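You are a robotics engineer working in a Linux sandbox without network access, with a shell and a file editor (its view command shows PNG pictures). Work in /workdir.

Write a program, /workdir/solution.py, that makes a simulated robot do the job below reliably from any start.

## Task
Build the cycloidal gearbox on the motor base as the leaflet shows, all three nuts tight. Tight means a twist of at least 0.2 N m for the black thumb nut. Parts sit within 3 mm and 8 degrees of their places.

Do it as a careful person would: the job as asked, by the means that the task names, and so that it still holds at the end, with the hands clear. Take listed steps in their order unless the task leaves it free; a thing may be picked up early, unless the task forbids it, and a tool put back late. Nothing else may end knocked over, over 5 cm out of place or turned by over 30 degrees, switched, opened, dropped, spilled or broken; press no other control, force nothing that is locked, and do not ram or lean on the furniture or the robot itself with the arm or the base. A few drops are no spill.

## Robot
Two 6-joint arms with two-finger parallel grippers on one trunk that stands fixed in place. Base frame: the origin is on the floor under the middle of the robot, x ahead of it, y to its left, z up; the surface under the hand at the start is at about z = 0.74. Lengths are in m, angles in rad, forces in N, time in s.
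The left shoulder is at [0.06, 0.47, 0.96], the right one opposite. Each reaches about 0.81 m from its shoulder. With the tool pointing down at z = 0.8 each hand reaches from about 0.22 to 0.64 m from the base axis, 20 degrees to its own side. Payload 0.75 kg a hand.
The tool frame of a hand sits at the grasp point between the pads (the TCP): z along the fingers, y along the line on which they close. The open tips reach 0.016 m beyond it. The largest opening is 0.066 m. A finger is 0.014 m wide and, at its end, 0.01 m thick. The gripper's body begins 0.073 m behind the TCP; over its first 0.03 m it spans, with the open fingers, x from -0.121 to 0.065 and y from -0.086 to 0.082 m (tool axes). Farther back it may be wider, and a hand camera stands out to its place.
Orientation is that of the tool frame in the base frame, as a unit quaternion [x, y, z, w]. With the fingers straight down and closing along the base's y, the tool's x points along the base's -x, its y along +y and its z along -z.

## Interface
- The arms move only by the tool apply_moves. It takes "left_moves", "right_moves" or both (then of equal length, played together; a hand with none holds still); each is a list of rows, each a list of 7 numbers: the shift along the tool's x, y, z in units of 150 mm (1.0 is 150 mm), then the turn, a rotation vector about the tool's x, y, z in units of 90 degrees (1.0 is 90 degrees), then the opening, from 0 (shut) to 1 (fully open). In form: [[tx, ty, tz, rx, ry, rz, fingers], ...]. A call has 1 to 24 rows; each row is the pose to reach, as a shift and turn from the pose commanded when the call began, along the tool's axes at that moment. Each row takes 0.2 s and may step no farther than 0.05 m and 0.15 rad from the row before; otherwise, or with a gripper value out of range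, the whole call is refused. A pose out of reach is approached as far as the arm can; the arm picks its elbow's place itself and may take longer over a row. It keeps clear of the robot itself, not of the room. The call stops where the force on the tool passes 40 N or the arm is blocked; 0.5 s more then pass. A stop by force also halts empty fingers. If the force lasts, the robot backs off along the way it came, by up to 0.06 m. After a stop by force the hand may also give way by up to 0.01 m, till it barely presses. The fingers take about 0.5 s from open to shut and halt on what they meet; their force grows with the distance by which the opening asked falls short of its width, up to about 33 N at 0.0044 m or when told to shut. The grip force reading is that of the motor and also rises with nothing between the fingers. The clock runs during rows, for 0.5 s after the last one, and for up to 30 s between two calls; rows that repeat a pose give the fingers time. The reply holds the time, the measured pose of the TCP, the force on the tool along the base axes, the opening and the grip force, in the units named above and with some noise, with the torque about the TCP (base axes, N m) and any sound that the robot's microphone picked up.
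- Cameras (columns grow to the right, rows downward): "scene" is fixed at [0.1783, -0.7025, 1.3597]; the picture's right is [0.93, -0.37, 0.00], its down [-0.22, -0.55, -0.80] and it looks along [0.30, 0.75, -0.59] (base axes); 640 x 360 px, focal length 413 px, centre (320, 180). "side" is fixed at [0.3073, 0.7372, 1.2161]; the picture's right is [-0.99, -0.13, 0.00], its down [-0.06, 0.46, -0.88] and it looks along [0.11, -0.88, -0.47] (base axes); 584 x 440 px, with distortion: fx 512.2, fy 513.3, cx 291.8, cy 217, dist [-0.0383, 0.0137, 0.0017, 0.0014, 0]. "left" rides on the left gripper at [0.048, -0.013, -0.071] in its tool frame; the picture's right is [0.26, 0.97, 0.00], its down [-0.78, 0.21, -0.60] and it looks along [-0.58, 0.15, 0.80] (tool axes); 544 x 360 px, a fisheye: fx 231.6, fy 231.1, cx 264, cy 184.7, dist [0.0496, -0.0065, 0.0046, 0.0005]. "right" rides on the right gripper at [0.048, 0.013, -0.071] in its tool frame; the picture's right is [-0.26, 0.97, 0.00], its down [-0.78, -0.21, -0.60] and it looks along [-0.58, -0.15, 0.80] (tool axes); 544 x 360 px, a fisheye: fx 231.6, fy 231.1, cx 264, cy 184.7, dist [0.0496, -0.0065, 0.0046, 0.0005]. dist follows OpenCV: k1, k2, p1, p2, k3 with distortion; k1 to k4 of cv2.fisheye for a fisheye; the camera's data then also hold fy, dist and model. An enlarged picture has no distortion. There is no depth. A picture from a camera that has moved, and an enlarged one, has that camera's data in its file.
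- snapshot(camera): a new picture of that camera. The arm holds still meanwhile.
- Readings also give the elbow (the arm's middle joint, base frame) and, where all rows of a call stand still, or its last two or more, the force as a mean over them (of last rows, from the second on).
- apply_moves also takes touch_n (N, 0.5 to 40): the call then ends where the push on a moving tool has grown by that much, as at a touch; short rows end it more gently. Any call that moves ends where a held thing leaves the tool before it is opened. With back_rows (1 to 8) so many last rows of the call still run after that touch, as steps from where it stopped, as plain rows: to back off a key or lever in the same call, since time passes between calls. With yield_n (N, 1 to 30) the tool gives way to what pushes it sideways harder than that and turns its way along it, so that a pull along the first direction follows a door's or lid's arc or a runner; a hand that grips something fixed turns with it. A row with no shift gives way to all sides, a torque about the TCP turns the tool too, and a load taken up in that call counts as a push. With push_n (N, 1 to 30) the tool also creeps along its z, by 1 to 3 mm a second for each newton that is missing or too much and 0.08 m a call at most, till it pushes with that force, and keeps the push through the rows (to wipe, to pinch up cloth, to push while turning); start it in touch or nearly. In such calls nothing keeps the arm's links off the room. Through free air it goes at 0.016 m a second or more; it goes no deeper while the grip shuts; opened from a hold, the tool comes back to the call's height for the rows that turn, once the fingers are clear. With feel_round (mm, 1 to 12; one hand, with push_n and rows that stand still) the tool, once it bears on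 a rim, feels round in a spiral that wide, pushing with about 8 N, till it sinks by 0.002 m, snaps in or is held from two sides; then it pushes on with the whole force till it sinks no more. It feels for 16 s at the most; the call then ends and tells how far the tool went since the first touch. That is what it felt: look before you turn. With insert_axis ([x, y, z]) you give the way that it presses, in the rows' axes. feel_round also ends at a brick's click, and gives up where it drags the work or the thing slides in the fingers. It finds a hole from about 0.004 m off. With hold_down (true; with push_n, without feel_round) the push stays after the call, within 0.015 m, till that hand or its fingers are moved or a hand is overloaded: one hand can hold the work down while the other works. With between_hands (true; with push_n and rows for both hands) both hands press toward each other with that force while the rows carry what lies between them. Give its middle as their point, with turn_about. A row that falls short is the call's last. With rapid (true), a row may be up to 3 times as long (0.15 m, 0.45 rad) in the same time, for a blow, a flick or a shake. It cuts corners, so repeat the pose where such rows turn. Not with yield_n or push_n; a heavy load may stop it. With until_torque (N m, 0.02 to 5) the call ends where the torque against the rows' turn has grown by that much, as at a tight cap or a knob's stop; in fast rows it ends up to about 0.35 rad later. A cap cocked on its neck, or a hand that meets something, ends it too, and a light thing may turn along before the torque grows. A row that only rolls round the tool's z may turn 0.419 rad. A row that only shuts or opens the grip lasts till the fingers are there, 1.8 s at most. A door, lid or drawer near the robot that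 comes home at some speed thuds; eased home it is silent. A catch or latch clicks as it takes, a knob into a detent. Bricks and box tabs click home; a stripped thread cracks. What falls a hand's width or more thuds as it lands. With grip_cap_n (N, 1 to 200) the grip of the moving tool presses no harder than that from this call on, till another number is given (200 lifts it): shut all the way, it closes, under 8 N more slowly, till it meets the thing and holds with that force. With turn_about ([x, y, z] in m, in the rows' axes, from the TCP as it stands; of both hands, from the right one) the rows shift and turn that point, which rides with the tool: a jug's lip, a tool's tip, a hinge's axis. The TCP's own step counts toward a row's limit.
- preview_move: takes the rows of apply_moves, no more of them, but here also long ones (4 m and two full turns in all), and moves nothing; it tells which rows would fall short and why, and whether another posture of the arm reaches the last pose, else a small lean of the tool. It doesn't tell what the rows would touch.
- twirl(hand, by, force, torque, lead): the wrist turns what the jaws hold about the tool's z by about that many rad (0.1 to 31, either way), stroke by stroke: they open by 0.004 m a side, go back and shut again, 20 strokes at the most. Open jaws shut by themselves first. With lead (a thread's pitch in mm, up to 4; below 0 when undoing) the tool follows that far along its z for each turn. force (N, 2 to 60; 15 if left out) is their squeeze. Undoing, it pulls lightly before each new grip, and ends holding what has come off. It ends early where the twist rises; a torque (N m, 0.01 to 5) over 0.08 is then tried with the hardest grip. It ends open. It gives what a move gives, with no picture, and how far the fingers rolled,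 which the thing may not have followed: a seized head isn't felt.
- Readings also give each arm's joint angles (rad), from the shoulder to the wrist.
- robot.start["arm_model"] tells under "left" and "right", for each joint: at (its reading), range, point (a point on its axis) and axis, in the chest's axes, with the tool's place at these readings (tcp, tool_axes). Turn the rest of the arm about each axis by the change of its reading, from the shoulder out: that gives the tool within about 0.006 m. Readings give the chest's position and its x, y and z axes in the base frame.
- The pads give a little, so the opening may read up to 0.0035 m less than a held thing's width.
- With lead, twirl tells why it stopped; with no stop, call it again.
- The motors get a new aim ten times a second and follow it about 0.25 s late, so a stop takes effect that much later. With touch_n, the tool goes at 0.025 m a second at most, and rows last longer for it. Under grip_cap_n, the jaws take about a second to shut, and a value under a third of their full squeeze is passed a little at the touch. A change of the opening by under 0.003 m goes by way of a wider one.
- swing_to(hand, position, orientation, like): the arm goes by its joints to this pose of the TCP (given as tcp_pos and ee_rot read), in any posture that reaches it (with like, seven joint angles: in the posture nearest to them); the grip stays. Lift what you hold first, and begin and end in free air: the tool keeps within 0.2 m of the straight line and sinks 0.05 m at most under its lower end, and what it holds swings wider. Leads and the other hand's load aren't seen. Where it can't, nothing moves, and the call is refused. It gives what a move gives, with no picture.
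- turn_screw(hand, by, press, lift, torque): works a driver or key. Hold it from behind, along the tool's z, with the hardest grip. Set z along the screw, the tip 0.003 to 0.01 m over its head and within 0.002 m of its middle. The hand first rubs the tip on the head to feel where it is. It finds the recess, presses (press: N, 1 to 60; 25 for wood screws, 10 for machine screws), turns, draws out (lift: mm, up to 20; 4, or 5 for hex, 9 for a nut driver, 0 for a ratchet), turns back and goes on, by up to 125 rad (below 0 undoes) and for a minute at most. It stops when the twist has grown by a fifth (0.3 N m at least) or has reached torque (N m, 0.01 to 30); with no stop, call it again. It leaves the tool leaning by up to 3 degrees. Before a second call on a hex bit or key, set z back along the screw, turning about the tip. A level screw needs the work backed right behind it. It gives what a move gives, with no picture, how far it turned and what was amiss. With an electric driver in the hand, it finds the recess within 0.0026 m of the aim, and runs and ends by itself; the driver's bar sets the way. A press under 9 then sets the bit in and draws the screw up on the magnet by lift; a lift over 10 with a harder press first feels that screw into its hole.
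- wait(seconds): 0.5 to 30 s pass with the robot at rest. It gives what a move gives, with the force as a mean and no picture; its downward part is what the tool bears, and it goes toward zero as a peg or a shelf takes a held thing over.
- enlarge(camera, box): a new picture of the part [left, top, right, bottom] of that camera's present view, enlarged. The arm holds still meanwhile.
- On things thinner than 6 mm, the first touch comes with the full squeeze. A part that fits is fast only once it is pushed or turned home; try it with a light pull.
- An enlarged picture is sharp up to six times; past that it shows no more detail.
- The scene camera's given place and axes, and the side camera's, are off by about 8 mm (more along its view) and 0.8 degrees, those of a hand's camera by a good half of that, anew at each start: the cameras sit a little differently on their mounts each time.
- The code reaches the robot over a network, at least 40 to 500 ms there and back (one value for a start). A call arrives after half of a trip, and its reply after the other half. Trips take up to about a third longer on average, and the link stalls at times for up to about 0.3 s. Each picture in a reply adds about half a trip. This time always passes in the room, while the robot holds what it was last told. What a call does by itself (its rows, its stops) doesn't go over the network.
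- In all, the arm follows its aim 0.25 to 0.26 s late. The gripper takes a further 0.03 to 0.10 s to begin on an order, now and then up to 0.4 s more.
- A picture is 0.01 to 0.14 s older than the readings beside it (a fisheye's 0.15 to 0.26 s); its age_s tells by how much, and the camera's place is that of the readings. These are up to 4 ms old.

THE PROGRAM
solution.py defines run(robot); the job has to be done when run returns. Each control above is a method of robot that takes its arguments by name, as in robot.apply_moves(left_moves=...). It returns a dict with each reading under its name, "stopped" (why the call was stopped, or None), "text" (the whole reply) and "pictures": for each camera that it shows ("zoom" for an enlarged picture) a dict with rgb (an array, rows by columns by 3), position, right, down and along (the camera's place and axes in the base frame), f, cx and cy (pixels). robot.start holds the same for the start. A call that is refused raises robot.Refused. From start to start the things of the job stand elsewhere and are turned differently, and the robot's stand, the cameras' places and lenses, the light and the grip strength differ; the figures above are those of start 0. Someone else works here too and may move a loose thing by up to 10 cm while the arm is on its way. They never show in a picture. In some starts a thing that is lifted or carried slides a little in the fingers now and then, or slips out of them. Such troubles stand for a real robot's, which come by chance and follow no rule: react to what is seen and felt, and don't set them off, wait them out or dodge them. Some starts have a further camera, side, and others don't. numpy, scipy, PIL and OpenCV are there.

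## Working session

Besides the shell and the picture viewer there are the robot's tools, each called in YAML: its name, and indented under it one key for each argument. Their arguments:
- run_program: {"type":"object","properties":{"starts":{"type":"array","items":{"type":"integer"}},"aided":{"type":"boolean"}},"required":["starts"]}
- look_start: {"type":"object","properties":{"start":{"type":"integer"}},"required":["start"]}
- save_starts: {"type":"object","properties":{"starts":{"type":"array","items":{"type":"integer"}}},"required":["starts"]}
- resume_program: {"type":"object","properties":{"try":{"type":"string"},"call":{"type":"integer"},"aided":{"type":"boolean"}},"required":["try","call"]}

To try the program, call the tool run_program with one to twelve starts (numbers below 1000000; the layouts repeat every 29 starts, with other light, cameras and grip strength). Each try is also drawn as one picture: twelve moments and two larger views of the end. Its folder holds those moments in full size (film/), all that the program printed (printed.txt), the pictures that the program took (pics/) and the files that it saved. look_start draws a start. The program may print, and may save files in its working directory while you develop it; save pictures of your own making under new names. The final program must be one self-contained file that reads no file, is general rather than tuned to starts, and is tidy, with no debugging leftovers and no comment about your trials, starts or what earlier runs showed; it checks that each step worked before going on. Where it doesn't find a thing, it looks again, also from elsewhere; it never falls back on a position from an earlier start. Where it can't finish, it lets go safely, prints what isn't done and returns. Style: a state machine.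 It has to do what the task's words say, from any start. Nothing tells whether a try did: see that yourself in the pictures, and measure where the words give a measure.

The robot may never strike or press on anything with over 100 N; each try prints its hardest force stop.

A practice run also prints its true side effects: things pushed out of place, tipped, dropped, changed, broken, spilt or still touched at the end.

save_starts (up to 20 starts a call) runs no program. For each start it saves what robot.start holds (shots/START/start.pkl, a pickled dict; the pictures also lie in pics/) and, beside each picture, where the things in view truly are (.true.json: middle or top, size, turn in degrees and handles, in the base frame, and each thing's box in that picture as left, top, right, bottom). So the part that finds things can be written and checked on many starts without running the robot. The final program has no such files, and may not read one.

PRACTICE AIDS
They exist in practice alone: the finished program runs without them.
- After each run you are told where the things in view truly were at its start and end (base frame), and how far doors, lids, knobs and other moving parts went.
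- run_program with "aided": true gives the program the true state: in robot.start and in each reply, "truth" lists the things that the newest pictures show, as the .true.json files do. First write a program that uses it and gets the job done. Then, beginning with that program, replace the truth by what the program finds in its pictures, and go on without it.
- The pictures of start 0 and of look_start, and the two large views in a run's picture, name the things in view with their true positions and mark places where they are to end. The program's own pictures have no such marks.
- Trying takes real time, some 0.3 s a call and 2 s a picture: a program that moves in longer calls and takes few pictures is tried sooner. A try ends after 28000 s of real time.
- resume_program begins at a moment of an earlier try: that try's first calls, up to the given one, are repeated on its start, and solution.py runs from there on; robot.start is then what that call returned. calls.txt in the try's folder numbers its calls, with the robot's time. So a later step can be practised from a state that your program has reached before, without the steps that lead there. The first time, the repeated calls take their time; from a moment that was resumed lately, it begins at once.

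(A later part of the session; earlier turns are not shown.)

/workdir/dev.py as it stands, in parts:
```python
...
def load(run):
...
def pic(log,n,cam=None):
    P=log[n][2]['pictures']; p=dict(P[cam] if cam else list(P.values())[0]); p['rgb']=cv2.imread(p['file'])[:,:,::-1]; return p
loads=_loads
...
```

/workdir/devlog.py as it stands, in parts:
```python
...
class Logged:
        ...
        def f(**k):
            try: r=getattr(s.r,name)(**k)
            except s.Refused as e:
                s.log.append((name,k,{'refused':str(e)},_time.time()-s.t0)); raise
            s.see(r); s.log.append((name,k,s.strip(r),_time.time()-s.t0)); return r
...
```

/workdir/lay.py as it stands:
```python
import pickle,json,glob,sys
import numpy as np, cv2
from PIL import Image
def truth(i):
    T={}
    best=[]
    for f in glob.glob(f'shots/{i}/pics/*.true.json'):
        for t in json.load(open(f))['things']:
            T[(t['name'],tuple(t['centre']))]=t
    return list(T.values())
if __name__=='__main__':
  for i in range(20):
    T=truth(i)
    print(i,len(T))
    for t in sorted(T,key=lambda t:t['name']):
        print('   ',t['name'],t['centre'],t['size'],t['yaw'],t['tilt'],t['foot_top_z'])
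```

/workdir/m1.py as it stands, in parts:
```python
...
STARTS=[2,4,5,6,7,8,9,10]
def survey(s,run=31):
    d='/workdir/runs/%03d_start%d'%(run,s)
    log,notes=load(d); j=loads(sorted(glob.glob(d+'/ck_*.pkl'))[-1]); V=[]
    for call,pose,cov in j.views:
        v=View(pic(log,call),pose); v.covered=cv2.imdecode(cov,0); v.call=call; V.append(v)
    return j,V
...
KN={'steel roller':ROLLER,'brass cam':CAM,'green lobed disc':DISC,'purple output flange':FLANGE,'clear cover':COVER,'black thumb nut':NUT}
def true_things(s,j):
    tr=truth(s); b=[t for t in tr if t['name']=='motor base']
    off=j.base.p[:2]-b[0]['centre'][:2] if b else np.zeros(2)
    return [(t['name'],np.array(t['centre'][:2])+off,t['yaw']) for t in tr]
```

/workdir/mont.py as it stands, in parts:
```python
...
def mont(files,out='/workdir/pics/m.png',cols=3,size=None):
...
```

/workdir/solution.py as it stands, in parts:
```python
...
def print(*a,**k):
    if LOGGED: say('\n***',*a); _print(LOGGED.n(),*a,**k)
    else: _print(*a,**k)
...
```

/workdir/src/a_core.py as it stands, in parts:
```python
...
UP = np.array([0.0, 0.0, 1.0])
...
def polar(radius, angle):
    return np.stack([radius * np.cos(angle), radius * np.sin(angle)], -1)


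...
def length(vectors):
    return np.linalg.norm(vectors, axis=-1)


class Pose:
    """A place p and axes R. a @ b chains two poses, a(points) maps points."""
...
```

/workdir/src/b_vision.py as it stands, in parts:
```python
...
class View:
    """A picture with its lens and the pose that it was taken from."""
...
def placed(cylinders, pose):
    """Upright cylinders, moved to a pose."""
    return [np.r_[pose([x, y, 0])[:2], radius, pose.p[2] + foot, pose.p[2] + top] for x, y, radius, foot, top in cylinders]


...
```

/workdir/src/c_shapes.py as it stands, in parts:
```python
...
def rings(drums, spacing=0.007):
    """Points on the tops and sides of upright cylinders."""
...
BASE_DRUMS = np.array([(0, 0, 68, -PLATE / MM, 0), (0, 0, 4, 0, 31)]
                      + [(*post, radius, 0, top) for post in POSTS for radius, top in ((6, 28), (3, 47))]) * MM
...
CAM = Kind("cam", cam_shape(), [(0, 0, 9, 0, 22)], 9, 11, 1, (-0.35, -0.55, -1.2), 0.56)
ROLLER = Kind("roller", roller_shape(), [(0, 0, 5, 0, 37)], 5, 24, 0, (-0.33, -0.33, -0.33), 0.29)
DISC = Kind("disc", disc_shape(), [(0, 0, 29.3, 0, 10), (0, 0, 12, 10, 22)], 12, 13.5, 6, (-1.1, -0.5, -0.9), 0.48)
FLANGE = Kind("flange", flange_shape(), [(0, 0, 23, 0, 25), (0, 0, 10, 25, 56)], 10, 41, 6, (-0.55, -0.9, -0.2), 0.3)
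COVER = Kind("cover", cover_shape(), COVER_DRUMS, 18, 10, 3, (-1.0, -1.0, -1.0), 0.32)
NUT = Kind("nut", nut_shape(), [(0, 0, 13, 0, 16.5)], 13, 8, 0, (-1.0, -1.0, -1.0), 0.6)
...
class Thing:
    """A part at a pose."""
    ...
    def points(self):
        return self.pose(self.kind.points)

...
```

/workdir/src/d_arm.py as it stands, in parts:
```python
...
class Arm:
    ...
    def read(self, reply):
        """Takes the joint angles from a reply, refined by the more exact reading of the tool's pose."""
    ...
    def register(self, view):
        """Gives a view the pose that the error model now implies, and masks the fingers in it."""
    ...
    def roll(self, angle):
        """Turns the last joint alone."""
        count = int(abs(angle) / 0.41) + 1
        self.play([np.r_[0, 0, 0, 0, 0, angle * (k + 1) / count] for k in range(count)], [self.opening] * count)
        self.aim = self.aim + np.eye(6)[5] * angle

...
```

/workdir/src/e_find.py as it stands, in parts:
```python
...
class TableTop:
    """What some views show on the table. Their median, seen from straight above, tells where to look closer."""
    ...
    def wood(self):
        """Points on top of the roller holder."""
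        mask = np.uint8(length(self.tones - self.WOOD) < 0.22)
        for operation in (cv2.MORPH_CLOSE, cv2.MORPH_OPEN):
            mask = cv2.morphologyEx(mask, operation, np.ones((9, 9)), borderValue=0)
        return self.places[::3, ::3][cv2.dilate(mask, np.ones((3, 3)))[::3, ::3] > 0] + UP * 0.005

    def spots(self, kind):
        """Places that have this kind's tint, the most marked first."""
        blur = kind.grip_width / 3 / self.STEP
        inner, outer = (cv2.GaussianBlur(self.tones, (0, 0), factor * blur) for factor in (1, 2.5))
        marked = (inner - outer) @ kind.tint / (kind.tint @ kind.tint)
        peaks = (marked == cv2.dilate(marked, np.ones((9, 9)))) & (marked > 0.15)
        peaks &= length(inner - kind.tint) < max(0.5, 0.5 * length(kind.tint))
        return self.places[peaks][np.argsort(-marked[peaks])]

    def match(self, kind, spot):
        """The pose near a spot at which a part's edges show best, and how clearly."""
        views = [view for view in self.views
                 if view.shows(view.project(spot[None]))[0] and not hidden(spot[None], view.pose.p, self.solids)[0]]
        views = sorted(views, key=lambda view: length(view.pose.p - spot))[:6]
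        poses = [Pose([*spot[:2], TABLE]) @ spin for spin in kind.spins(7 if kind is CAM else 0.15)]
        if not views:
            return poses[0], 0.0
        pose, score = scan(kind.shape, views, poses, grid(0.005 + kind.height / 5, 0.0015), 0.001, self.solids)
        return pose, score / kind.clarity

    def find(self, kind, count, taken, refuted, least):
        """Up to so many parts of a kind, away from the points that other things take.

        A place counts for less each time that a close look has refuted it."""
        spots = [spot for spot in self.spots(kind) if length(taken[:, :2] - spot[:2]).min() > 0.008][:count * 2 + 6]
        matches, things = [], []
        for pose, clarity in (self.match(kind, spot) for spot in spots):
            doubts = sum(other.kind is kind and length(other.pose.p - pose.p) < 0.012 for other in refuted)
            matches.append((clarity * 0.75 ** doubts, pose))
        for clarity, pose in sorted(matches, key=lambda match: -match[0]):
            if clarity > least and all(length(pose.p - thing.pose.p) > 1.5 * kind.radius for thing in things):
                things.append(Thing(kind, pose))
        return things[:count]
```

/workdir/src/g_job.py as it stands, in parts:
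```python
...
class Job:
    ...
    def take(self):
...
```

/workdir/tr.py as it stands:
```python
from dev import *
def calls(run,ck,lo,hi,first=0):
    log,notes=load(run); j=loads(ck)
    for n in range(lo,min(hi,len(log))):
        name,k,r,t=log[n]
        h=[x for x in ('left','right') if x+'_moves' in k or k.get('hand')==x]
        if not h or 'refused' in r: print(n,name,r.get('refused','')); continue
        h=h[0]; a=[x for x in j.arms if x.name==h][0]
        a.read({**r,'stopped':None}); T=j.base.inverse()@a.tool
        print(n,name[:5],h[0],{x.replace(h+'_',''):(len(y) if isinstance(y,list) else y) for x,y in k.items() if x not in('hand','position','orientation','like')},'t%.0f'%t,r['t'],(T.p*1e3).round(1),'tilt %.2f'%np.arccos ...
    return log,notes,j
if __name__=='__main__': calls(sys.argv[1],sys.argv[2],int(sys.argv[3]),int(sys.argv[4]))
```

```bash
cd /workdir && cat m5.py; cat mont.py; ls runs/035_start0/ | tr '\n' ' '; grep TEST runs/037_start0/trace.txt | cut -c1-80;  grep -h "RAMP" runs/037_start*/trace.txt | cut -c1-600
```

```text
from m1 import *
for s in STARTS:
  j,V=survey(s); tr=true_things(s,j)
  for name,vs in (('all',V),('8',V[6:10]+V[16:20])):
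    t0=time.time(); sol=placed(BASE_DRUMS,j.base); top=TableTop(vs,j.base.p,sol); wood=top.wood(); taken=np.r_[j.base(rings(BASE_DRUMS)),wood]; out=[]
    for kind,n in ((NUT,3),(DISC,1),(CAM,1),(COVER,1),(FLANGE,1),(ROLLER,7)):
        th=top.find(kind,n+1,taken,0.8); o=[]
        for t in th:
            e,nm=min((length(q-t.pose.p[:2]),nm) for nm,q,y in tr); c=top.match(kind,t.pose.p+UP*0.013)[1]
            o.append('%.1f'%c+(':%.0f'%(e*1e3) if KN.get(nm) is kind and e<0.022 else 'X'+('(%.2f,%.2f)'%tuple((t.pose.p-j.base.p)[:2]))))
        for t in th[:n]: taken=np.r_[taken,t.pose(kind.points)]
        out.append(kind.name+('!!' if len(th)<n else '')+' '+' '.join(o))
    print(s,name,len(V),'wood',len(wood),'|'.join(out),'t%.0f'%(time.time()-t0))
import cv2, numpy as np, sys
def mont(files,out='/workdir/pics/m.png',cols=3,size=None):
    ims=[cv2.imread(f) if isinstance(f,str) else f for f in files]
    if size: ims=[cv2.resize(i,(size,int(i.shape[0]*size/i.shape[1])),interpolation=cv2.INTER_AREA) for i in ims]
    h=max(i.shape[0] for i in ims); w=max(i.shape[1] for i in ims)
    rows=(len(ims)+cols-1)//cols
    M=np.zeros((rows*h,cols*w,3),np.uint8)
    for k,i in enumerate(ims):
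        M[k//cols*h:k//cols*h+i.shape[0],k%cols*w:k%cols*w+i.shape[1]]=i
        if isinstance(files[k],str): cv2.putText(M,files[k].split('/')[-1][:-4],(k%cols*w+3,k//cols*h+14),0,0.45,(0,255,255),1)
    cv2.imwrite(out,M)
if __name__=='__main__':
    mont(sys.argv[3:],cols=int(sys.argv[1]),size=int(sys.argv[2]) or None)
calls.txt ck_103.pkl ck_118.pkl ck_140.pkl ck_157.pkl ck_169.pkl ck_181.pkl ck_218.pkl ck_240.pkl ck_255.pkl ck_277.pkl ck_298.pkl ck_307.pkl ck_330.pkl ck_350.pkl ck_381.pkl ck_413.pkl ck_445.pkl ck_480.pkl ck_483.pkl ck_516.pkl ck_547.pkl ck_579.pkl ck_610.pkl ck_62.pkl ck_86.pkl film film.png log.pkl pics printed.txt solution.py trace.txt TEST normal {} T-0.17 past 27.0 real 17 w35.2 go (-1.3,-0.9,-0.4) base 0.52/835 
TEST quick {} T0.18 past 26.0 real 14 w35.4 go (0.0,-1.0,-1.6) base 0.62/809 (0.
TEST deep {'dz': -0.002} T0.27 past 24.0 real 16 w34.6 go (-0.2,-1.3,-2.0) base 
TEST high {'dz': 0.005} T0.31 past 24.0 real 17 w35.2 go (-0.0,-1.1,0.4) base 0.
TEST back {'dx': -0.0035} T0.32 past 24.0 real 18 w34.5 go (-1.5,-0.5,-0.4) base
TEST front {'dx': 0.008} T0.02 past 22.0 real 15 w35.1 go (-0.6,0.1,-1.4) base 0
TEST tilt {'tilt': 0.35} T0.36 past 24.0 real 18 w35.5 go (-0.8,-2.6,-1.4) base 
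TEST snap {} T0.28 past 26.0 real 11 w34.8 go (0.3,-1.6,-0.4) base 0.60/830 (0.7
TEST slow {} T0.30 past 26.0 real 50 w35.5 go (0.1,-1.2,-0.7) w24.6 
TEST slow {} T0.18 past 29.0 real 35 [([0.411, -0.038], -101.0)] w34.7 go (0.5,-
F 33.2 RAMP w35.6 go (-0.3,-0.2,-2.0) w24.5 -0.518 0.03 -12.0 | -0.487 0.06 -10.0 | -0.445 0.03 -8.0 | -0.417 0.12 -6.0 | -0.379 0.08 -4.0 | -0.344 0.07 -2.0 | -0.314 0.09 0.0 | -0.279 0.14 2.0 | -0.244 0.12 4.0 | -0.209 0.15 6.0 | -0.176 0.15 8.0 | -0.140 0.18 10.0 | -0.107 0.25 11.0 | -0.071 0.22 13.0 | -0.041 0.24 14.0 | 0.003 0.16 14.0 | 0.039 0.17 14.0 | 0.066 0.18 14.0 | 0.107 0.06 14.0 | 0.144 0.18 14.0 | 0.175 0.17 15.0 | 0.205 0.23 15.0 | 
F 25.2 RAMP w34.8 go (-0.3,-0.7,-2.5) w24.9 -0.541 0.13 -13.0 | -0.499 0.06 -11.0 | -0.469 0.06 -10.0 | -0.428 0.14 -8.0 | -0.384 0.16 -7.0 | -0.354 0.11 -5.0 | -0.314 0.12 -3.0 | -0.278 0.09 -2.0 | -0.239 0.10 0.0 | -0.202 0.15 1.0 | -0.161 0.16 3.0 | -0.127 0.18 4.0 | -0.084 0.18 5.0 | -0.045 0.18 7.0 | -0.010 0.17 8.0 | 0.024 0.18 9.0 | 0.067 0.21 11.0 | 0.100 0.22 12.0 | 0.139 0.22 13.0 | 0.183 0.23 14.0 | 0.220 0.23 14.0 | 0.258 0.21 14.0 | 
F 22.5 RAMP w34.6 go (0.4,0.7,0.7) w24.9 -0.422 0.12 -13.0 | -0.391 0.08 -11.0 | -0.356 0.06 -9.0 | -0.316 0.06 -7.0 | -0.287 0.09 -6.0 | -0.245 0.09 -4.0 | -0.215 0.09 -2.0 | -0.180 0.14 -1.0 | -0.152 0.18 0.0 | -0.112 0.14 1.0 | -0.073 0.17 3.0 | -0.045 0.14 5.0 | -0.007 0.20 6.0 | 0.030 0.21 8.0 | 0.058 0.24 9.0 | 0.092 0.19 10.0 | 0.126 0.24 11.0 | 0.164 0.23 12.0 | 0.194 0.24 12.0 | 0.240 0.16 12.0 | 0.272 0.17 12.0 | 0.314 0.10 12.0 | 
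F 20.9 RAMP w34.8 go (-1.0,-1.1,-1.5) w24.6 -0.433 0.09 -11.0 | -0.394 0.12 -9.0 | -0.364 0.12 -8.0 | -0.324 0.09 -5.0 | -0.295 0.05 -4.0 | -0.255 0.11 -1.0 | -0.225 0.10 0.0 | -0.188 0.15 2.0 | -0.152 0.13 4.0 | -0.124 0.18 6.0 | -0.091 0.13 7.0 | -0.054 0.19 8.0 | -0.022 0.18 9.0 | 0.010 0.21 11.0 | 0.047 0.21 12.0 | 0.084 0.24 13.0 | 0.117 0.24 15.0 | 0.154 0.22 15.0 | 0.192 0.22 15.0 | 0.225 0.14 15.0 | 0.260 0.22 16.0 | 0.299 0.15 16.0 | 
```

```bash
cd /workdir && grep -l twirl *.py old/* runs/*/solution.py 2>/dev/null | tr '\n' ' '; grep -h "twirl" runs/*/calls.txt | cut -c1-220 | head -30; cat m1.py | head -40; cat runs/035_start2/printed.txt | tail -8
```

```text
runs/022_start0/solution.py 356 718.6 s twirl
358 762.5 s twirl
360 800.5 s twirl
362 828.4 s twirl
364 904.0 s twirl
from dev import *
from lay import truth
STARTS=[2,4,5,6,7,8,9,10]
def survey(s,run=31):
    d='/workdir/runs/%03d_start%d'%(run,s)
    log,notes=load(d); j=loads(sorted(glob.glob(d+'/ck_*.pkl'))[-1]); V=[]
    for call,pose,cov in j.views:
        v=View(pic(log,call),pose); v.covered=cv2.imdecode(cov,0); v.call=call; V.append(v)
    return j,V
if __name__=='__main__':
    ims=[]
    for s in STARTS:
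        j,V=survey(s); b=j.base.p
        xs=b[0]+np.arange(-.24,.27,.0015); ys=b[1]+np.arange(-.4,.42,.0015)
        P=np.stack(np.meshgrid(xs,ys,TABLE+0.006,indexing='ij'),-1)[:,:,0]
        sol=np.array(base_drums(j.base)[:1]); T=[];M=[]
        for v in V:
            u=v.project(P); m=v.shows(u)&~hidden(P.reshape(-1,3),v.pose.p,sol).reshape(P.shape[:2])&(length(P-v.pose.p)<0.55)
            t=v.sample(v.tones(),u); t=t-np.median(t[m],0); T.append(np.where(m[...,None],t,np.nan)); M.append(m)
        med=np.nan_to_num(np.nanmedian(np.array(T),0)); n=np.sum(M,0)
        im=np.clip(np.exp(med)*130,0,255).astype(np.uint8)[:,:,::-1].copy()
        ims+=[im]
    mont(ims,'/tmp/a.png',3)
KN={'steel roller':ROLLER,'brass cam':CAM,'green lobed disc':DISC,'purple output flange':FLANGE,'clear cover':COVER,'black thumb nut':NUT}
def true_things(s,j):
    tr=truth(s); b=[t for t in tr if t['name']=='motor base']
    off=j.base.p[:2]-b[0]['centre'][:2] if b else np.zeros(2)
    return [(t['name'],np.array(t['centre'][:2])+off,t['yaw']) for t in tr]
922 Setback: no nut is found
954 Setback: no nut is found
987 Setback: no nut is found
1019 Setback: no nut is found
1051 Setback: no nut is found
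1084 Setback: no nut is found
1092 Not done: 1 x nut
1092 calls 1092 real 4662 s
```

```bash
cd /workdir && cat > q4.py <<'E'
from dev import *
import pickle
try: log,notes=load(22)
except Exception as e: print(e); log,notes=pickle.load(open('runs/022_start0/log.pkl','rb'))
for n,(name,k,r,t) in enumerate(log):
    if name=='twirl': print(n,k,r['text'][:900],'\n')
E
python3 q4.py 2>&1 | cut -c1-700 | head -60; grep -n -B3 -A8 twirl runs/022_start0/solution.py | tail -40; cat runs/022_start0/printed.txt | tail -20 | cut -c1-300
```

```text
5 {'hand': 'right', 'by': 12, 'force': 15, 'torque': 0.35, 'lead': 1.0} t: 718.6
left_tcp_pos: [0.2662, 0.419, 1.0562]
left_ee_rot: [0.073, 0.997, 0.008, 0.028]
left_contact_force: [0.6, -0.3, 0.1]
left_ft_torque: [0.04, 0.06, 0.0]
left_width: 0.0658
left_gripper_force: 0.1
left_joint angles: [0.269, -0.522, 0.0, 2.073, -0.028, 1.539, 0.122]
left_elbow: [-0.0348, 0.4947, 1.25]
right_tcp_pos: [0.3762, -0.0678, 0.8677]
right_ee_rot: [0.735, 0.678, 0.006, 0.013]
right_contact_force: [2.6, 3.3, 0.3]
right_ft_torque: [-0.22, -0.01, 0.07]
right_width: 0.025
right_gripper_force: 12.4
right_joint angles: [0.915, 0.637, 0.0, 1.265, -0.028, 1.229, 2.576]
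right_elbow: [0.1978, -0.2921, 1.1656]
chest position: [-0.0001, 0.0, 0.9599]
chest axes: [[1.0, 0.0, 0.0], [0.0, 1.0, 0.0], [0.0, 0.0, 1.0]]
fingers rolled: 3.718
strokes: 5
stopped: the arm has no room for the strokes 

7 {'hand': 'right', 'by': 12, 'force': 15, 'torque': 0.35, 'lead': 1.0} t: 762.5
left_tcp_pos: [0.2663, 0.419, 1.0565]
left_ee_rot: [0.073, 0.997, 0.008, 0.029]
left_contact_force: [0.9, 0.0, -0.5]
left_ft_torque: [0.01, -0.02, -0.01]
left_width: 0.0658
left_gripper_force: 0.1
left_joint angles: [0.267, -0.524, 0.0, 2.073, -0.028, 1.538, 0.122]
left_elbow: [-0.0348, 0.4947, 1.25]
right_tcp_pos: [0.3765, -0.0675, 0.869]
right_ee_rot: [0.869, 0.495, 0.01, 0.009]
right_contact_force: [-0.5, -0.9, -0.9]
right_ft_torque: [0.03, 0.04, 0.05]
right_width: 0.0252
right_gripper_force: 13.2
right_joint angles: [0.915, 0.634, 0.0, 1.269, -0.026, 1.225, 3.026]
right_elbow: [0.1978, -0.2921, 1.1656]
chest position: [-0.0001, 0.0, 0.9599]
chest axes: [[1.0, 0.0, 0.0], [0.0, 1.0, 0.0], [0.0, 0.0, 1.0]]
fingers rolled: 1.745
strokes: 5
stopped: the arm has no room for the strokes 

9 {'hand': 'right', 'by': 12, 'force': 15, 'torque': 0.35, 'lead': 1.0} t: 800.5
left_tcp_pos: [0.2662, 0.419, 1.0566]
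left_ee_rot: [0.073, 0.997, 0.008, 0.03]
left_contact_force: [0.6, 0.2, -0.3]
left_ft_torque: [-0.03, 0.04, 0.0]
left_width: 0.0658
left_gripper_force: 0.0
left_joint angles: [0.267, -0.525, 0.0, 2.073, -0.028, 1.538, 0.122]
left_elbow: [-0.0344, 0.4929, 1.246]
right_tcp_pos: [0.3765, -0.0676, 0.8679]
right_ee_rot: [0.88, 0.475, 0.009, -0.001]
right_contact_force: [-3.7, -1.2, 0.3]
right_ft_torque: [0.21, -0.2, -0.03]
right_width: 0.0252
1049-    g=Pose(j.b(post+UP*0.064),leaning(h+1.0,0))
1050-    arm.follow(arm.line(g.shifted(UP*0.015),0.1)+arm.line(g,0.02,g.shifted(UP*0.015)),settle=2); rd(arm,'centred'); seenut(j,arm)
1051-    for k in range(5):
1052:        rep=r.twirl(hand=arm.name,by=12,force=15,torque=0.35,lead=1.0); arm.read(rep); rd(arm,'twirl'); print(rep['text'][-420:]); seenut(j,arm)
1053-        if k==0: print(rep['text'],[x for x in rep])
chest position: [-0.0001, 0.0, 0.9599]
chest axes: [[1.0, 0.0, 0.0], [0.0, 1.0, 0.0], [0.0, 0.0, 1.0]]
fingers rolled: 0.052
strokes: 3
stopped: the arm has no room for the strokes
  nut 0.86 [-0.096  -0.0328 39.8948]
twirl t 904.0 [ 1.1  4.2 53.6] q5 1.88 F [-0.9, 0.8, 4.5] T [0.03, 0.07, 0.01] w 0.0245 33.1 the arm has no room for the strokes
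_mean force: [-1.9, -0.17, 4.54]
right_ft_torque: [0.03, 0.07, 0.01]
right_width: 0.0245
right_gripper_force: 33.1
right_joint angles: [0.906, 0.679, 0.0, 1.237, 0.007, 1.236, 1.885]
right_elbow: [0.2048, -0.2838, 1.1573]
chest position: [-0.0003, -0.0001, 0.9599]
chest axes: [[1.0, 0.0, 0.0002], [0.0, 1.0, 0.0001], [-0.0002, -0.0001, 1.0]]
fingers rolled: 0.367
strokes: 3
stopped: the arm has no room for the strokes
  nut 0.86 [ 1.9523  1.849  41.7165]
calls 14 real 476 s
```

```bash
cd /workdir && cat > sv.py <<'E'
from dev import *
def views(run,ck,lo,hi):
    log,notes=load(run); j=loads(run+'/ck_%d.pkl'%ck); V=[]
    for n in range(lo,hi+1):
        name,k,r,t=log[n]
        if name=='snapshot':
            a=[x for x in j.arms if x.name==k['camera']][0]
            m=n
            while a.name+'_joint angles' not in log[m][2]: m-=1
            a.read({**log[m][2],'stopped':None})
            v=View(pic(log,n),Pose()); v.q,v.width,v.turn=a.q,a.width,np.zeros(3); v.call=n; V.append(a.register(v))
    return j,V
def topim(top): return np.clip(np.exp(top.tones)*130,0,255).astype(np.uint8)[:,:,::-1].copy()
if __name__=='__main__':
    ims=[]
    for ck,lo,hi in ((62,1,62),(381,350,381),(413,382,413)):
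        j,V=views('runs/035_start0',ck,lo,hi); top=TableTop(V,j.station,placed(BASE_DRUMS,j.base)); ims.append(cv2.resize(topim(top),None,fx=2,fy=2))
        sp=top.spots(ROLLER); taken=np.r_[j.base(rings(BASE_DRUMS)),top.wood(),*[t.points() for t in j.loose if t.kind is not ROLLER]]
        sp=[s for s in sp if length(taken[:,:2]-s[:2]).min()>0.008]
        print(len(V),len(sp),[(*s[:2].round(3).tolist(),round(top.match(ROLLER,s)[1],2)) for s in sp[:24]])
    mont(ims,'/tmp/a.png',2)
E
python3 sv.py | sed 's/np.float64//g'
```

```text
20 39 [(0.327, 0.146, (0.29)), (0.327, 0.182, (0.38)), (0.327, 0.124, (0.29)), (0.327, 0.208, (0.46)), (0.203, 0.318, (0.37)), (0.259, 0.264, (2.15)), (0.203, 0.346, (0.42)), (0.205, -0.04, (0.7)), (0.205, 0.002, (0.49)), (0.205, 0.024, (0.67)), (0.203, 0.062, (0.53)), (0.487, 0.374, (0.05)), (0.369, 0.136, (1.73)), (0.205, 0.374, (0.35)), (0.303, -0.176, (1.79)), (0.205, 0.272, (0.07)), (0.453, 0.162, (1.53)), (0.205, 0.258, (0.12)), (0.205, -0.074, (0.72)), (0.589, -0.046, (1.62)), (0.205, -0.352, (0.45)), (0.555, 0.072, (1.71)), (0.205, -0.364, (0.25)), (0.465, 0.224, (1.21))]
12 31 [(0.327, 0.228, (0.07)), (0.327, 0.114, (0.49)), (0.203, 0.318, (0.39)), (0.203, 0.262, (0.24)), (0.201, -0.248, (0.39)), (0.653, -0.182, (0.86)), (0.205, -0.348, (0.41)), (0.207, 0.374, (0.33)), (0.197, 0.038, (0.77)), (0.207, 0.342, (0.38)), (0.525, 0.354, (0.55)), (0.207, -0.316, (0.05)), (0.491, 0.374, (0.38)), (0.207, 0.246, (0.12)), (0.205, -0.268, (0.14)), (0.205, -0.076, (0.77)), (0.203, 0.2, (0.26)), (0.633, -0.102, (0.06)), (0.637, -0.034, (-0.12)), (0.631, -0.132, (0.02)), (0.305, 0.098, (-0.03)), (0.637, -0.008, (-0.11)), (0.459, 0.364, (0.37)), (0.643, 0.09, (-0.06))]
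12 29 [(0.469, 0.34, (0.35)), (0.503, 0.34, (0.15)), (0.197, 0.078, (0.45)), (0.489, 0.34, (-0.05)), (0.205, -0.358, (0.11)), (0.205, -0.266, (0.18)), (0.523, 0.348, (0.78)), (0.205, 0.27, (0.06)), (0.205, -0.3, (0.01)), (0.205, -0.248, (0.11)), (0.203, 0.232, (0.2)), (0.203, 0.212, (0.33)), (0.201, 0.058, (0.64)), (0.649, -0.184, (0.7)), (0.197, 0.144, (0.4)), (0.631, -0.126, (-0.01)), (0.633, -0.1, (-0.04)), (0.629, -0.142, (-0.15)), (0.483, 0.374, (0.27)), (0.637, -0.026, (0.11)), (0.203, 0.034, (0.68)), (0.459, 0.374, (0.37)), (0.651, 0.374, (0.9)), (0.643, 0.11, (0.04))]
```

View /tmp/a.png

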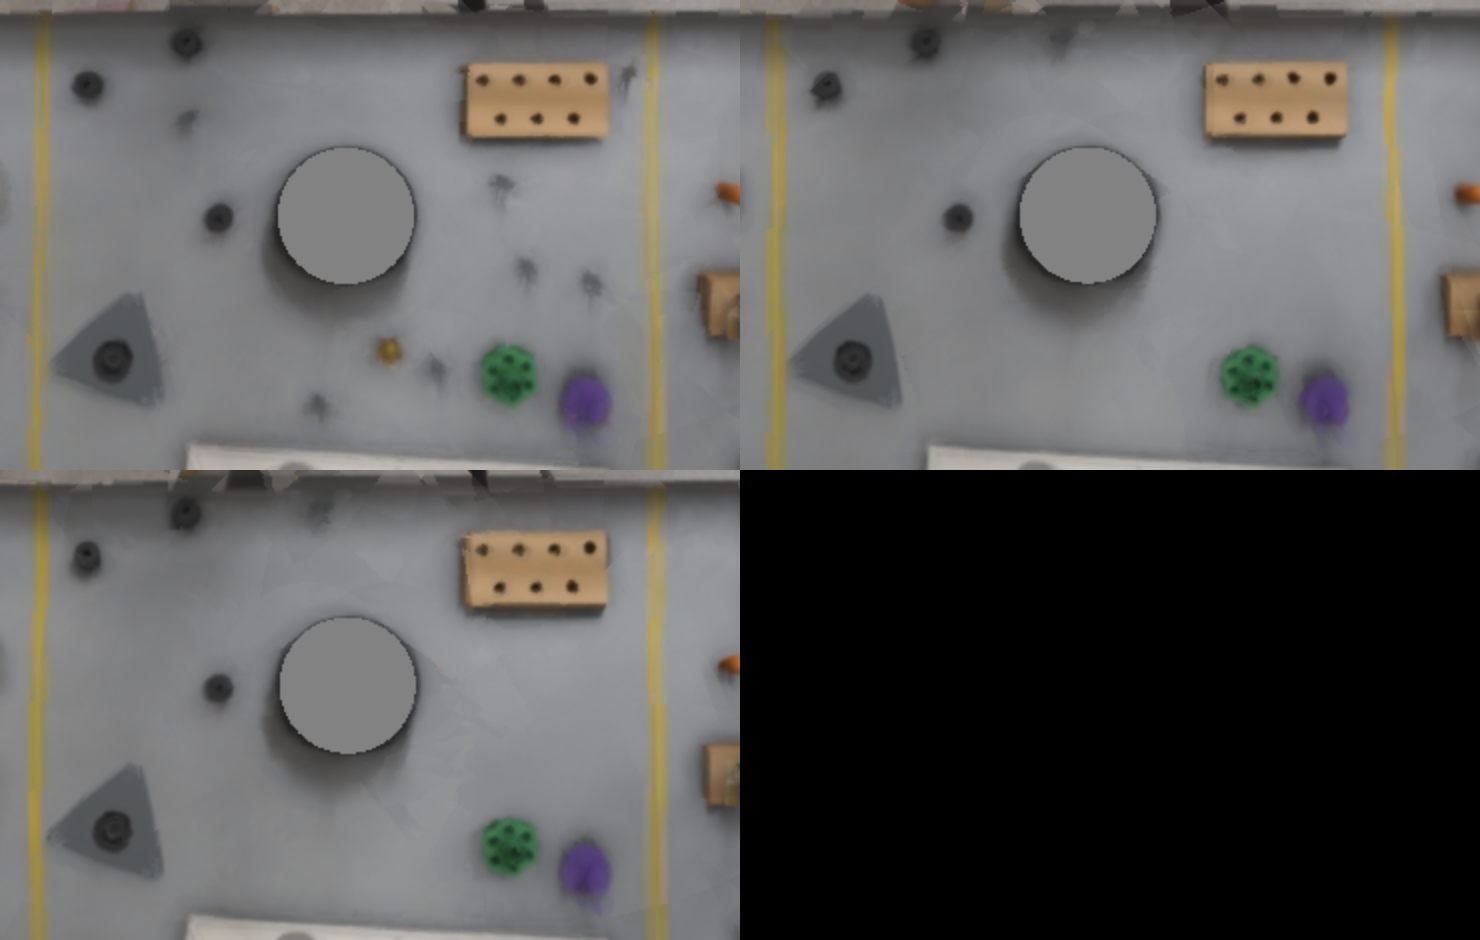

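```bash
cd /workdir && grep -n -A14 "^844 " runs/035_start2/trace.txt | cut -c1-600; python3 tr.py runs/035_start2 runs/035_start2/ck_844.pkl 862 893 | cut -c1-200
```

```text
120:844 t3837 choose plan right tilt 0.56 cost 1.4 
121-  844 t3838 approach nut [ 0.624 -0.056] look 0.83 (-1.2,-1.0,0.3,-0.0) plan right tilt 0.56 cost 1.3 
122-  846 t3849 take go (0.1,-0.6,-3.4) look 0.87 (-0.5,-0.1,0.0,-0.0) go (-0.1,-0.2,0.9) w24.7 go (0.1,-0.5,-1.5) 
123-  851 t3862 bring hand 0.87 (-0.4,0.4,-0.6,-9.2,-0.0) seat 1.2 
124-  853 t3875 insert hand 0.86 (-0.3,-0.1,0.4,0.5,0.5) base 0.61/1285 (-0.4,-0.4,1.0) off (-0.1,1.0,24.5,2.4,1.8,-2.4) go (-0.2,0.5,-1.1) hand 0.85 (-0.0,-0.0,0.1,1.0,0.4) base 0.61/1443 (0.1,-0.1,0.8) off (-0.4,0.5,10.1,-5.6,1.9,5.0) go (0.4,-0.6,-2.1) go (-0.0,0.0,-2.6) go (-0.0,-0.1,3.4) hand 0.85 (-0.0,0.0,-0.1,-9.4,-0.7) base 0.62/1484 (0.2,0.1,0.9) off (-0.3,-0.5,0.4,3.6,-3.1,0.8) w31.4 go (0.1,0.6,-3.5) 
125-  862 t3919 inspect base 0.61/1289 (-0.3,0.1,1.1) seated 0.87 (-0.1,-0.3,-0.1,0.0) 
126-  863 t3921 screw base 0.51/1242 (0.9,0.7,0.6) seated 0.86 (0.2,-0.3,-0.2,0.0) go (1.3,1.5,0.1) w0.2 
127-*** Setback: the fingers do not close on the nut 
128-  871 t3968 recover w7.9 
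129-  875 t3990 screw base 0.49/1391 (3.3,-3.1,0.6) seated 0.85 (0.0,-0.3,0.1,-0.0) go (0.5,-0.1,-0.3) w0.0 
130-*** Setback: the fingers do not close on the nut 
131-  881 t4023 recover w6.8 
132-  885 t4048 screw base 0.50/1251 (3.2,-5.3,0.9) seated 0.25 (-0.0,-0.2,16.9,0.0) 
133-*** Setback: the nut is not on its seat 
134-  888 t4058 recover 
862 apply r {'moves': 5} t3919 1528.2 [54.4 -5.5 95.3] tilt 0.53 [ 0.84  0.87  0.83 -0.02  0.9   0.01] w31.4 [-1.7, -0.7, -4.7] [0.2, -0.12, -0.02] 
863 enlarge 
864 apply r {'moves': 15} t3927 1532.8 [  58.7 -219.7  282.5] tilt 0.31 [ 0.6   0.31  1.09 -0.03  1.41  0.05] w31.4 [12.6, 8.4, 5.2] [0.14, -0.2, 0.0] 
865 apply r {'moves': 14} t3932 1536.2 [-124.1 -478.2  256.9] tilt 0.00 [ 0.27 -0.51  2.05 -0.04  1.58  0.09] w31.4 [7.4, 1.9, 3.0] [0.16, -0.18, 0.08] 
866 apply l {'moves': 14} t3937 1539.7 [-17.  185.1 252.8] tilt 0.18 [-0.54  0.32  1.16 -0.03  1.49  0.02] w34.9 [-10.6, 6.8, -4.8] [0.2, 0.24, 0.0] 
867 apply l {'moves': 13} t3940 1542.9 [55.   1.6 83. ] tilt 0.32 [-0.76  0.92  0.7  -0.03  1.21  0.04] w34.9 [4.5, -4.2, 4.1] [0.21, 0.2, 0.0] 
868 enlarge 
869 apply l {'moves': 7} t3945 1545.6 [57.3  4.1 60.3] tilt 0.32 [-0.76  0.94  0.75 -0.02  1.14  0.04] w34.9 [3.3, -2.7, 4.2] [0.14, 0.19, -0.01] 
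870 apply l {'moves': 6} t3955 1547.6 [70.3 25.7 55.7] tilt 0.31 [-0.73  0.94  0.75  0.    1.14 -2.17] w34.1 [-0.3, 13.0, 6.5] [-0.05, -0.08, -0.29] 
871 apply l {'moves': 1, 'grip_cap_n': 12} t3967 1549.6 [60.8 14.  53.9] tilt 0.31 [-0.74  0.94  0.76 -0.02  1.14 -2.19] w0.2 [-5.6, 9.4, 0.8] [0.24, 0.05, -0.01] 
872 wait 
873 apply l {'moves': 1, 'grip_cap_n': 200} t3982 1552.3 [61.4 13.5 54. ] tilt 0.31 [-0.74  0.94  0.76 -0.02  1.14 -2.19] w7.9 [-4.9, 9.2, 0.8] [0.02, -0.11, -0.04] 
874 apply l {'moves': 6} t3989 1554.1 [ 58.6   6.6 144.7] tilt 0.31 [-0.75  0.97  0.4  -0.02  1.46 -2.19] w7.9 [-14.3, 12.7, -3.7] [-0.12, -0.2, 0.0] 
875 swing l {} t3990 1555.0 [ 53.4  10.5 151.8] tilt 0.29 [-0.75  0.98  0.36 -0.02  1.52 -2.19] w7.9 [-11.3, 9.1, -2.9] [-0.08, -0.15, -0.03] 
876 apply l {'moves': 12} t3994 1558.4 [ 55.    5.9 139.6] tilt 0.30 [-0.76  0.96  0.45 -0.03  1.45 -0.96] w35.1 [18.3, -16.6, 1.9] [0.17, 0.17, 0.02] 
877 apply l {'moves': 12} t3998 1561.6 [54.2  2.5 77.3] tilt 0.31 [-0.76  0.93  0.7  -0.03  1.21  0.05] w35.1 [-11.6, 11.7, -1.8] [-0.17, -0.16, -0.01] 
878 enlarge 
879 apply l {'moves': 9} t4003 1564.5 [60.5 -5.9 59.8] tilt 0.32 [-0.77  1.    0.64 -0.02  1.2   0.04] w35.1 [3.5, -3.2, 4.9] [0.24, 0.14, -0.05] 
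880 apply l {'moves': 6} t4014 1566.4 [74.7 17.1 54.6] tilt 0.31 [-0.73  1.    0.65  0.    1.19 -2.21] w33.6 [8.9, 5.1, -0.2] [0.23, -0.08, -0.03] 
881 apply l {'moves': 1, 'grip_cap_n': 12} t4023 1568.2 [64.1  2.9 52.8] tilt 0.31 [-0.76  1.    0.65 -0.02  1.19 -2.23] w0.0 [6.5, -2.1, 3.6] [0.25, 0.23, 0.01] 
882 wait 
883 apply l {'moves': 1, 'grip_cap_n': 200} t4038 1570.6 [66.8  3.7 53.7] tilt 0.32 [-0.75  1.    0.65 -0.01  1.18 -2.23] w6.8 [7.4, -1.8, 3.2] [0.12, 0.08, -0.06] 
884 apply l {'moves': 6} t4046 1572.4 [ 60.7  -3.4 130.8] tilt 0.31 [-0.77  1.07  0.26 -0.02  1.51 -2.24] w8.0 [-6.9, 6.6, 0.3] [-0.13, -0.25, 0.0] 
885 swing l {} t4048 1573.4 [ 52.    2.9 115.9] tilt 0.26 [-0.77  1.02  0.39 -0.02  1.48 -2.24] w8.0 [15.3, -15.1, 1.3] [0.18, 0.2, -0.01] 
886 apply l {'moves': 12} t4052 1576.7 [ 53.8  -0.7 135.3] tilt 0.31 [-0.77  0.96  0.45 -0.03  1.42 -0.98] w35.1 [13.7, -13.1, 1.7] [0.23, 0.15, 0.03] 
887 apply l {'moves': 12} t4056 1579.7 [58.3 -6.  81.2] tilt 0.36 [-0.77  0.93  0.71 -0.03  1.16  0.05] w35.1 [5.2, -4.6, 4.2] [0.19, 0.19, -0.03] 
888 enlarge 
889 wait 
890 apply l {'moves': 5} t4063 1583.2 [ 58.9  -6.7 154.7] tilt 0.35 [-0.77  1.02  0.28 -0.03  1.5   0.04] w35.1 [-8.8, 7.4, -1.6] [-0.15, -0.07, -0.01] 
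891 swing l {} t4064 1584.2 [ 51.2  -0.7 138.3] tilt 0.29 [-0.77  0.99  0.37 -0.03  1.49  0.04] w35.1 [15.4, -14.6, 0.0] [0.15, 0.21, -0.04] 
892 apply l {'moves': 12} t4069 1587.5 [-39.3  30.5 212.3] tilt 0.33 [-0.81  0.43  1.15 -0.04  1.24  0.06] w65.9 [11.3, -11.9, 3.9] [0.13, 0.2, 0.0] 
```

```bash
cd /workdir && cp -r src old/src_ctx6 && python3 - <<'E'
import re
p='src/e_find.py'; s=open(p).read()
old=s[s.index('    def spots(self, kind):'):s.index('    def match(self, kind, spot):')]
new='''    def spots(self, kind):
        """Places that have this kind's tint and stand out to all sides, the most marked first."""
        tones = cv2.GaussianBlur(self.tones, (0, 0), kind.grip_width / 3 / self.STEP)
        tinted = tones @ kind.tint / (kind.tint @ kind.tint)
        shifts = np.round(polar((kind.radius + 0.011) / self.STEP, np.arange(6) * np.pi / 6)).astype(int)
        around = [(np.roll(tinted, shift, (0, 1)) + np.roll(tinted, -shift, (0, 1))) / 2 for shift in shifts]
        marked = np.float32(tinted - np.sort(around, 0)[-2:].mean(0))
        peaks = (marked == cv2.dilate(marked, np.ones((9, 9)))) & (marked > 0.08)
        peaks &= length(tones - kind.tint) < max(0.6, 0.5 * length(kind.tint))
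        return self.places[peaks][np.argsort(-marked[peaks])]

'''
s=s.replace(old,new)
old=s[s.index('    def find(self, kind, count'):]
new='''    def find(self, kind, count, taken, known, refuted, least):
        """Up to so many parts of a kind, away from the points that other things take.

        A known part counts as fairly clear. A place counts for less each time that a close look has refuted it."""
        spots = [spot for spot in self.spots(kind) if length(taken[:, :2] - spot[:2]).min() > 0.008][:count * 2 + 14]
        matches, things = [(1.0, thing.pose) for thing in known if thing.kind is kind], []
        for pose, clarity in (self.match(kind, spot) for spot in spots):
            doubts = sum(other.kind is kind and length(other.pose.p - pose.p) < 0.012 for other in refuted)
            matches.append((clarity * 0.75 ** doubts, pose))
        for clarity, pose in sorted(matches, key=lambda match: -match[0]):
            if clarity > least and all(length(pose.p - thing.pose.p) > kind.radius + 0.008 for thing in things):
                things.append(Thing(kind, pose))
        return things[:count]

'''
s=s.replace(old,new)
open(p,'w').write(s)
E
cat > m5b.py <<'E'
from m1 import *
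from sv import views
def test(s,j,vs,name):
    tr=true_things(s,j)
    t0=time.time(); sol=placed(BASE_DRUMS,j.base); top=TableTop(vs,j.base.p,sol); wood=top.wood(); taken=np.r_[j.base(rings(BASE_DRUMS)),wood]; out=[]
    for kind,n in ((COVER,1),(DISC,1),(FLANGE,1),(CAM,1),(NUT,3),(ROLLER,7)):
        sp=np.array([q for q in top.spots(kind) if length(taken[:,:2]-q[:2]).min()>0.008])
        th=top.find(kind,n+1,taken,[],[],0.75); o=[]
        for t in th:
            e,nm=min((length(q-t.pose.p[:2]),nm) for nm,q,y in tr); c=top.match(kind,t.pose.p+UP*0.013)[1]
            o.append('%.1f'%c+('#%d'%length(sp[:,:2]-t.pose.p[:2]).argmin() if KN.get(nm) is kind and e<0.022 else 'X'+('(%.2f,%.2f)'%tuple((t.pose.p-j.base.p)[:2]))))
        for t in th[:n]: taken=np.r_[taken,t.points()]
        out.append(kind.name[:2]+('!!' if len(th)<n else '')+'/%d '%len(sp)+' '.join(o))
    print(s,name,'|'.join(out),'t%.0f'%(time.time()-t0),flush=True)
if sys.argv[1]=='a':
  for s in STARTS:
    j,V=survey(s); test(s,j,V,'all'); test(s,j,V[6:10]+V[16:20],'8')
else:
  for s,run,ck,lo,hi in ((0,35,62,1,62),(0,35,381,350,381),(0,35,413,382,413),(0,35,445,414,445),(2,35,61,1,61),(2,35,310,279,310),(3,37,64,1,64),(19,37,0,0,0),(12,36,0,0,0)):
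    d='runs/%03d_start%d'%(run,s)
    if not ck: ck=hi=min(int(f.split('_')[-1][:-4]) for f in glob.glob(d+'/ck_*.pkl')); lo=1
    j,V=views(d,ck,lo,hi); test(s,j,V,ck)
E
(OMP_NUM_THREADS=1 python3 m5b.py a > /tmp/a.txt 2>&1 &) ; OMP_NUM_THREADS=1 python3 m5b.py b; sleep 45; cat /tmp/a.txt
```

```text
0 62 co/9 2.3#0 0.9X(-0.12,-0.26)|di/13 1.4#0 0.9X(0.00,-0.12)|fl/15 1.5#0|ca/18 1.4#1 0.9X(-0.02,0.39)|nu/10 1.3#2 1.2#1 1.1#3|ro/57 2.2#1 1.8#9 1.8#0 1.7#7 1.6#4 1.5#3 1.2#8 0.8X(0.25,0.40) t55
0 381 co/10 2.3#0 0.8X(-0.12,-0.26)|di/14 1.3#0 0.9X(0.00,-0.13)|fl/18 1.4#1|ca!!/17 |nu/13 1.3#0 1.1#1 1.1#4|ro!!/45 1.6X(-0.18,-0.03) 1.1X(-0.20,0.02) 0.8X(-0.20,0.05) t54
0 413 co/10 2.3#0 0.9X(-0.12,-0.26)|di/19 1.3#0 0.9X(0.00,-0.13)|fl/17 1.6#1|ca/17 0.8X(-0.02,0.39)|nu/14 1.3#2 1.1#4 1.0#3|ro!!/48 1.9X(-0.18,-0.03) 1.3X(-0.20,-0.02) 1.1X(-0.20,0.02) 0.8X(0.25,0.40) 0.7X(0.13,0.36) t54
0 445 co/10 2.3#0 0.9X(-0.12,-0.26)|di/16 1.2#0 0.9X(0.00,-0.13)|fl/17 1.4#0|ca!!/18 |nu/11 1.3#0 1.2#3 1.1#1|ro!!/49 1.6X(-0.18,-0.03) 1.0X(-0.20,0.01) 1.0X(-0.20,-0.04) 0.9X(0.26,0.40) t52
2 61 co/7 1.2#0|di/7 1.4#0 0.9X(0.17,-0.08)|fl/9 1.5#0|ca/8 1.3#1 0.9X(-0.02,0.39)|nu/6 1.3#3 1.3#2 1.2#0|ro/57 1.7#14 1.6#2 1.5#4 1.5#5 1.4#3 1.4#11 1.3#7 0.8X(0.25,0.40) t36
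2 310 co/6 1.3#0|di/6 0.9X(-0.06,-0.19) 0.8X(-0.16,0.00)|fl/6 1.5X(0.20,0.13)|ca/6 0.8X(-0.02,0.39)|nu!!/5 1.3#1 1.3#0|ro!!/49 1.0X(0.26,0.40) 1.0X(-0.22,-0.00) t25
3 64 co/8 1.3#0|di/9 1.1#0 0.8X(0.07,-0.16)|fl/4 1.2#1|ca/5 1.3#2|nu/7 1.4#1 1.2#3 1.2#2|ro/47 1.9#5 1.5#9 1.3#1 1.2#2 1.1#10 1.0#0 0.9#3 0.8X(0.26,0.40) t29
19 64 co/5 2.3#0 0.9X(0.03,-0.12)|di/6 1.2#2 0.9X(0.03,-0.12)|fl/4 2.1#0|ca/6 1.1#2 0.9X(-0.02,0.39)|nu/4 1.3#2 1.3#1 1.0#0|ro/38 1.8#7 1.7#14 1.5#5 1.3#6 1.3#2 1.2#3 1.0#12 0.9X(0.25,0.40) t21
12 61 co/9 1.8#0|di/10 1.4#0 0.9X(-0.01,-0.15)|fl/14 1.6#1 0.8X(0.26,0.09)|ca/12 1.1#2 1.0X(0.07,-0.31)|nu/9 1.4#1 1.3#3 1.3#2|ro/59 1.8#4 1.4#2 1.3#6 1.3#5 1.3#3 1.1#7 1.1X(0.23,-0.22) 1.1#8 t43
2 all co/7 1.2#0|di/8 1.4#0 0.9X(-0.06,-0.19)|fl/8 1.5#1|ca/8 1.3#1 0.9X(-0.02,0.39)|nu/6 1.3#2 1.3#1 1.2#0|ro/53 1.8#2 1.7#10 1.5#4 1.4#8 1.4#5 1.4#6 1.3#3 0.9X(0.25,0.40) t37
2 8 co/9 1.4#2|di/7 1.3#0 0.8X(-0.06,-0.19)|fl/8 1.6#0|ca/7 1.1#1 0.8X(-0.02,0.39)|nu/9 1.2#3 1.2#4 1.1#5|ro/46 1.8#2 1.5#10 1.4#8 1.3#4 1.5#5 1.3#3 1.1#7 0.9X(0.06,0.40) t29
4 all co/6 2.5#0 1.0X(-0.02,-0.27)|di/7 1.4#0 0.9X(-0.02,-0.27)|fl/4 1.9#0|ca/5 1.3#1 0.9X(-0.02,0.39)|nu/6 1.4#3 1.4#1 1.3#2|ro/43 1.9#3 1.7#7 1.5#6 1.6#10 1.5#2 1.4#4 1.4#5 0.9X(0.26,0.40) t29
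4 8 co/9 2.4#1 0.9X(-0.02,-0.27)|di/6 1.3#0 1.0X(0.03,-0.11)|fl/8 1.7#0|ca/11 1.2#2 0.8X(-0.02,0.39)|nu/8 1.4#4 1.2#3 1.2#5|ro/40 2.0#7 1.8#1 1.7#5 1.6#6 1.5#10 1.5#3 1.3#4 0.8X(0.25,0.40) t28
5 all co/6 1.1#0 0.8X(-0.11,-0.03)|di/7 1.4#0 1.0X(-0.15,0.06)|fl/7 1.5#1|ca/9 1.2#1 0.8X(-0.02,0.39)|nu/6 1.4#1 1.3#2 1.2#0|ro/48 1.7#11 1.5#8 1.4#5 1.4#9 1.4#6 1.3#7 1.0#2 0.9X(0.26,0.40) t32
5 8 co/8 1.3#1 0.9X(-0.02,0.26)|di/9 1.2#0 0.8X(-0.07,-0.29)|fl/12 1.4#0|ca/7 1.1#1|nu/8 1.2#2 1.2#1 1.0#5|ro/41 1.7#10 1.6#8 1.5#9 1.5#0 1.3#2 1.2#3 0.9X(-0.07,0.15) 0.9#7 t31
6 all co/6 2.2#1 0.9X(0.10,0.39)|di/9 1.3#0 0.9X(-0.13,-0.08)|fl/4 1.8#0|ca/9 1.1#2 0.9X(-0.02,0.39)|nu/7 1.4#0 1.3#2 1.2#1|ro/42 1.8#4 1.7#7 1.7#9 1.5#6 1.5#3 1.5#2 1.3#5 0.8X(0.25,0.40) t30
6 8 co/7 2.2#3|di/8 1.1#0 0.8X(-0.15,-0.30)|fl/8 1.5#1|ca/10 0.9#2 0.8X(-0.02,0.39)|nu/12 1.2#3 1.2#4 1.1#5|ro/39 1.8#1 1.7#7 1.6#8 1.6#6 1.4#2 1.3#4 1.2#5 1.0X(-0.08,0.15) t25
7 all co/6 2.4#0 1.0X(-0.02,0.21)|di/10 1.4#0 0.8X(-0.11,-0.13)|fl/6 1.8#1|ca/8 1.1#1 0.8X(-0.02,0.39)|nu/7 1.4#0 1.3#2 1.2#1|ro/56 1.7#13 1.7#8 1.7#6 1.7#9 1.7#5 1.6#1 1.5#0 1.0X(0.23,-0.22) t33
7 8 co/11 2.3#2 1.0X(-0.02,0.21)|di/10 1.3#0 0.9X(0.10,-0.09)|fl/6 1.6#0|ca/9 1.0#1 0.8X(-0.02,0.39)|nu/9 1.3#4 1.2#3 1.1#5|ro/44 1.8#9 1.6#10 1.6#8 1.5#6 1.6#4 1.4#2 1.4#1 0.9X(0.23,-0.22) t30
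8 all co/8 2.4#0|di/8 1.6#0 0.9X(-0.09,-0.25)|fl/3 1.6#0|ca/6 1.2#2 0.9X(-0.02,0.39)|nu/8 1.4#1 1.3#0 1.3#2|ro/50 1.7#8 1.6#9 1.6#2 1.6#7 1.5#10 1.3#4 1.3#11 1.0X(0.26,0.39) t25
8 8 co/12 2.1#2|di/8 1.3#0 0.8X(0.01,-0.21)|fl/6 1.3#0|ca/6 1.0#2 0.8X(-0.02,0.39)|nu/11 1.2#4 1.2#5 1.0#2|ro/48 1.5#6 1.4#7 1.4#1 1.4#2 1.3#3 1.1#8 1.2#5 0.9X(0.25,0.39) t23
9 all co/7 2.4#0 0.9X(-0.14,-0.28)|di/7 1.3#0 0.9X(0.01,-0.17)|fl/3 1.7#0|ca/5 1.2#1 0.9X(-0.02,0.39)|nu/6 1.4#0 1.3#2 1.2#1|ro/31 1.9#2 1.8#7 1.7#1 1.5#6 1.6#3 1.5#4 1.4#5 0.9X(0.25,0.40) t22
9 8 co/8 2.3#2 0.8X(-0.00,0.11)|di/7 1.1#0 0.9X(-0.00,0.12)|fl/6 1.5#0|ca/7 1.1#2 0.9X(-0.15,-0.28)|nu/10 1.4#1 1.3#2 1.1#5|ro/35 1.9#0 1.7#1 1.5#4 1.5#3 1.4#7 1.3#2 1.3#6 1.0X(-0.07,0.14) t22
```

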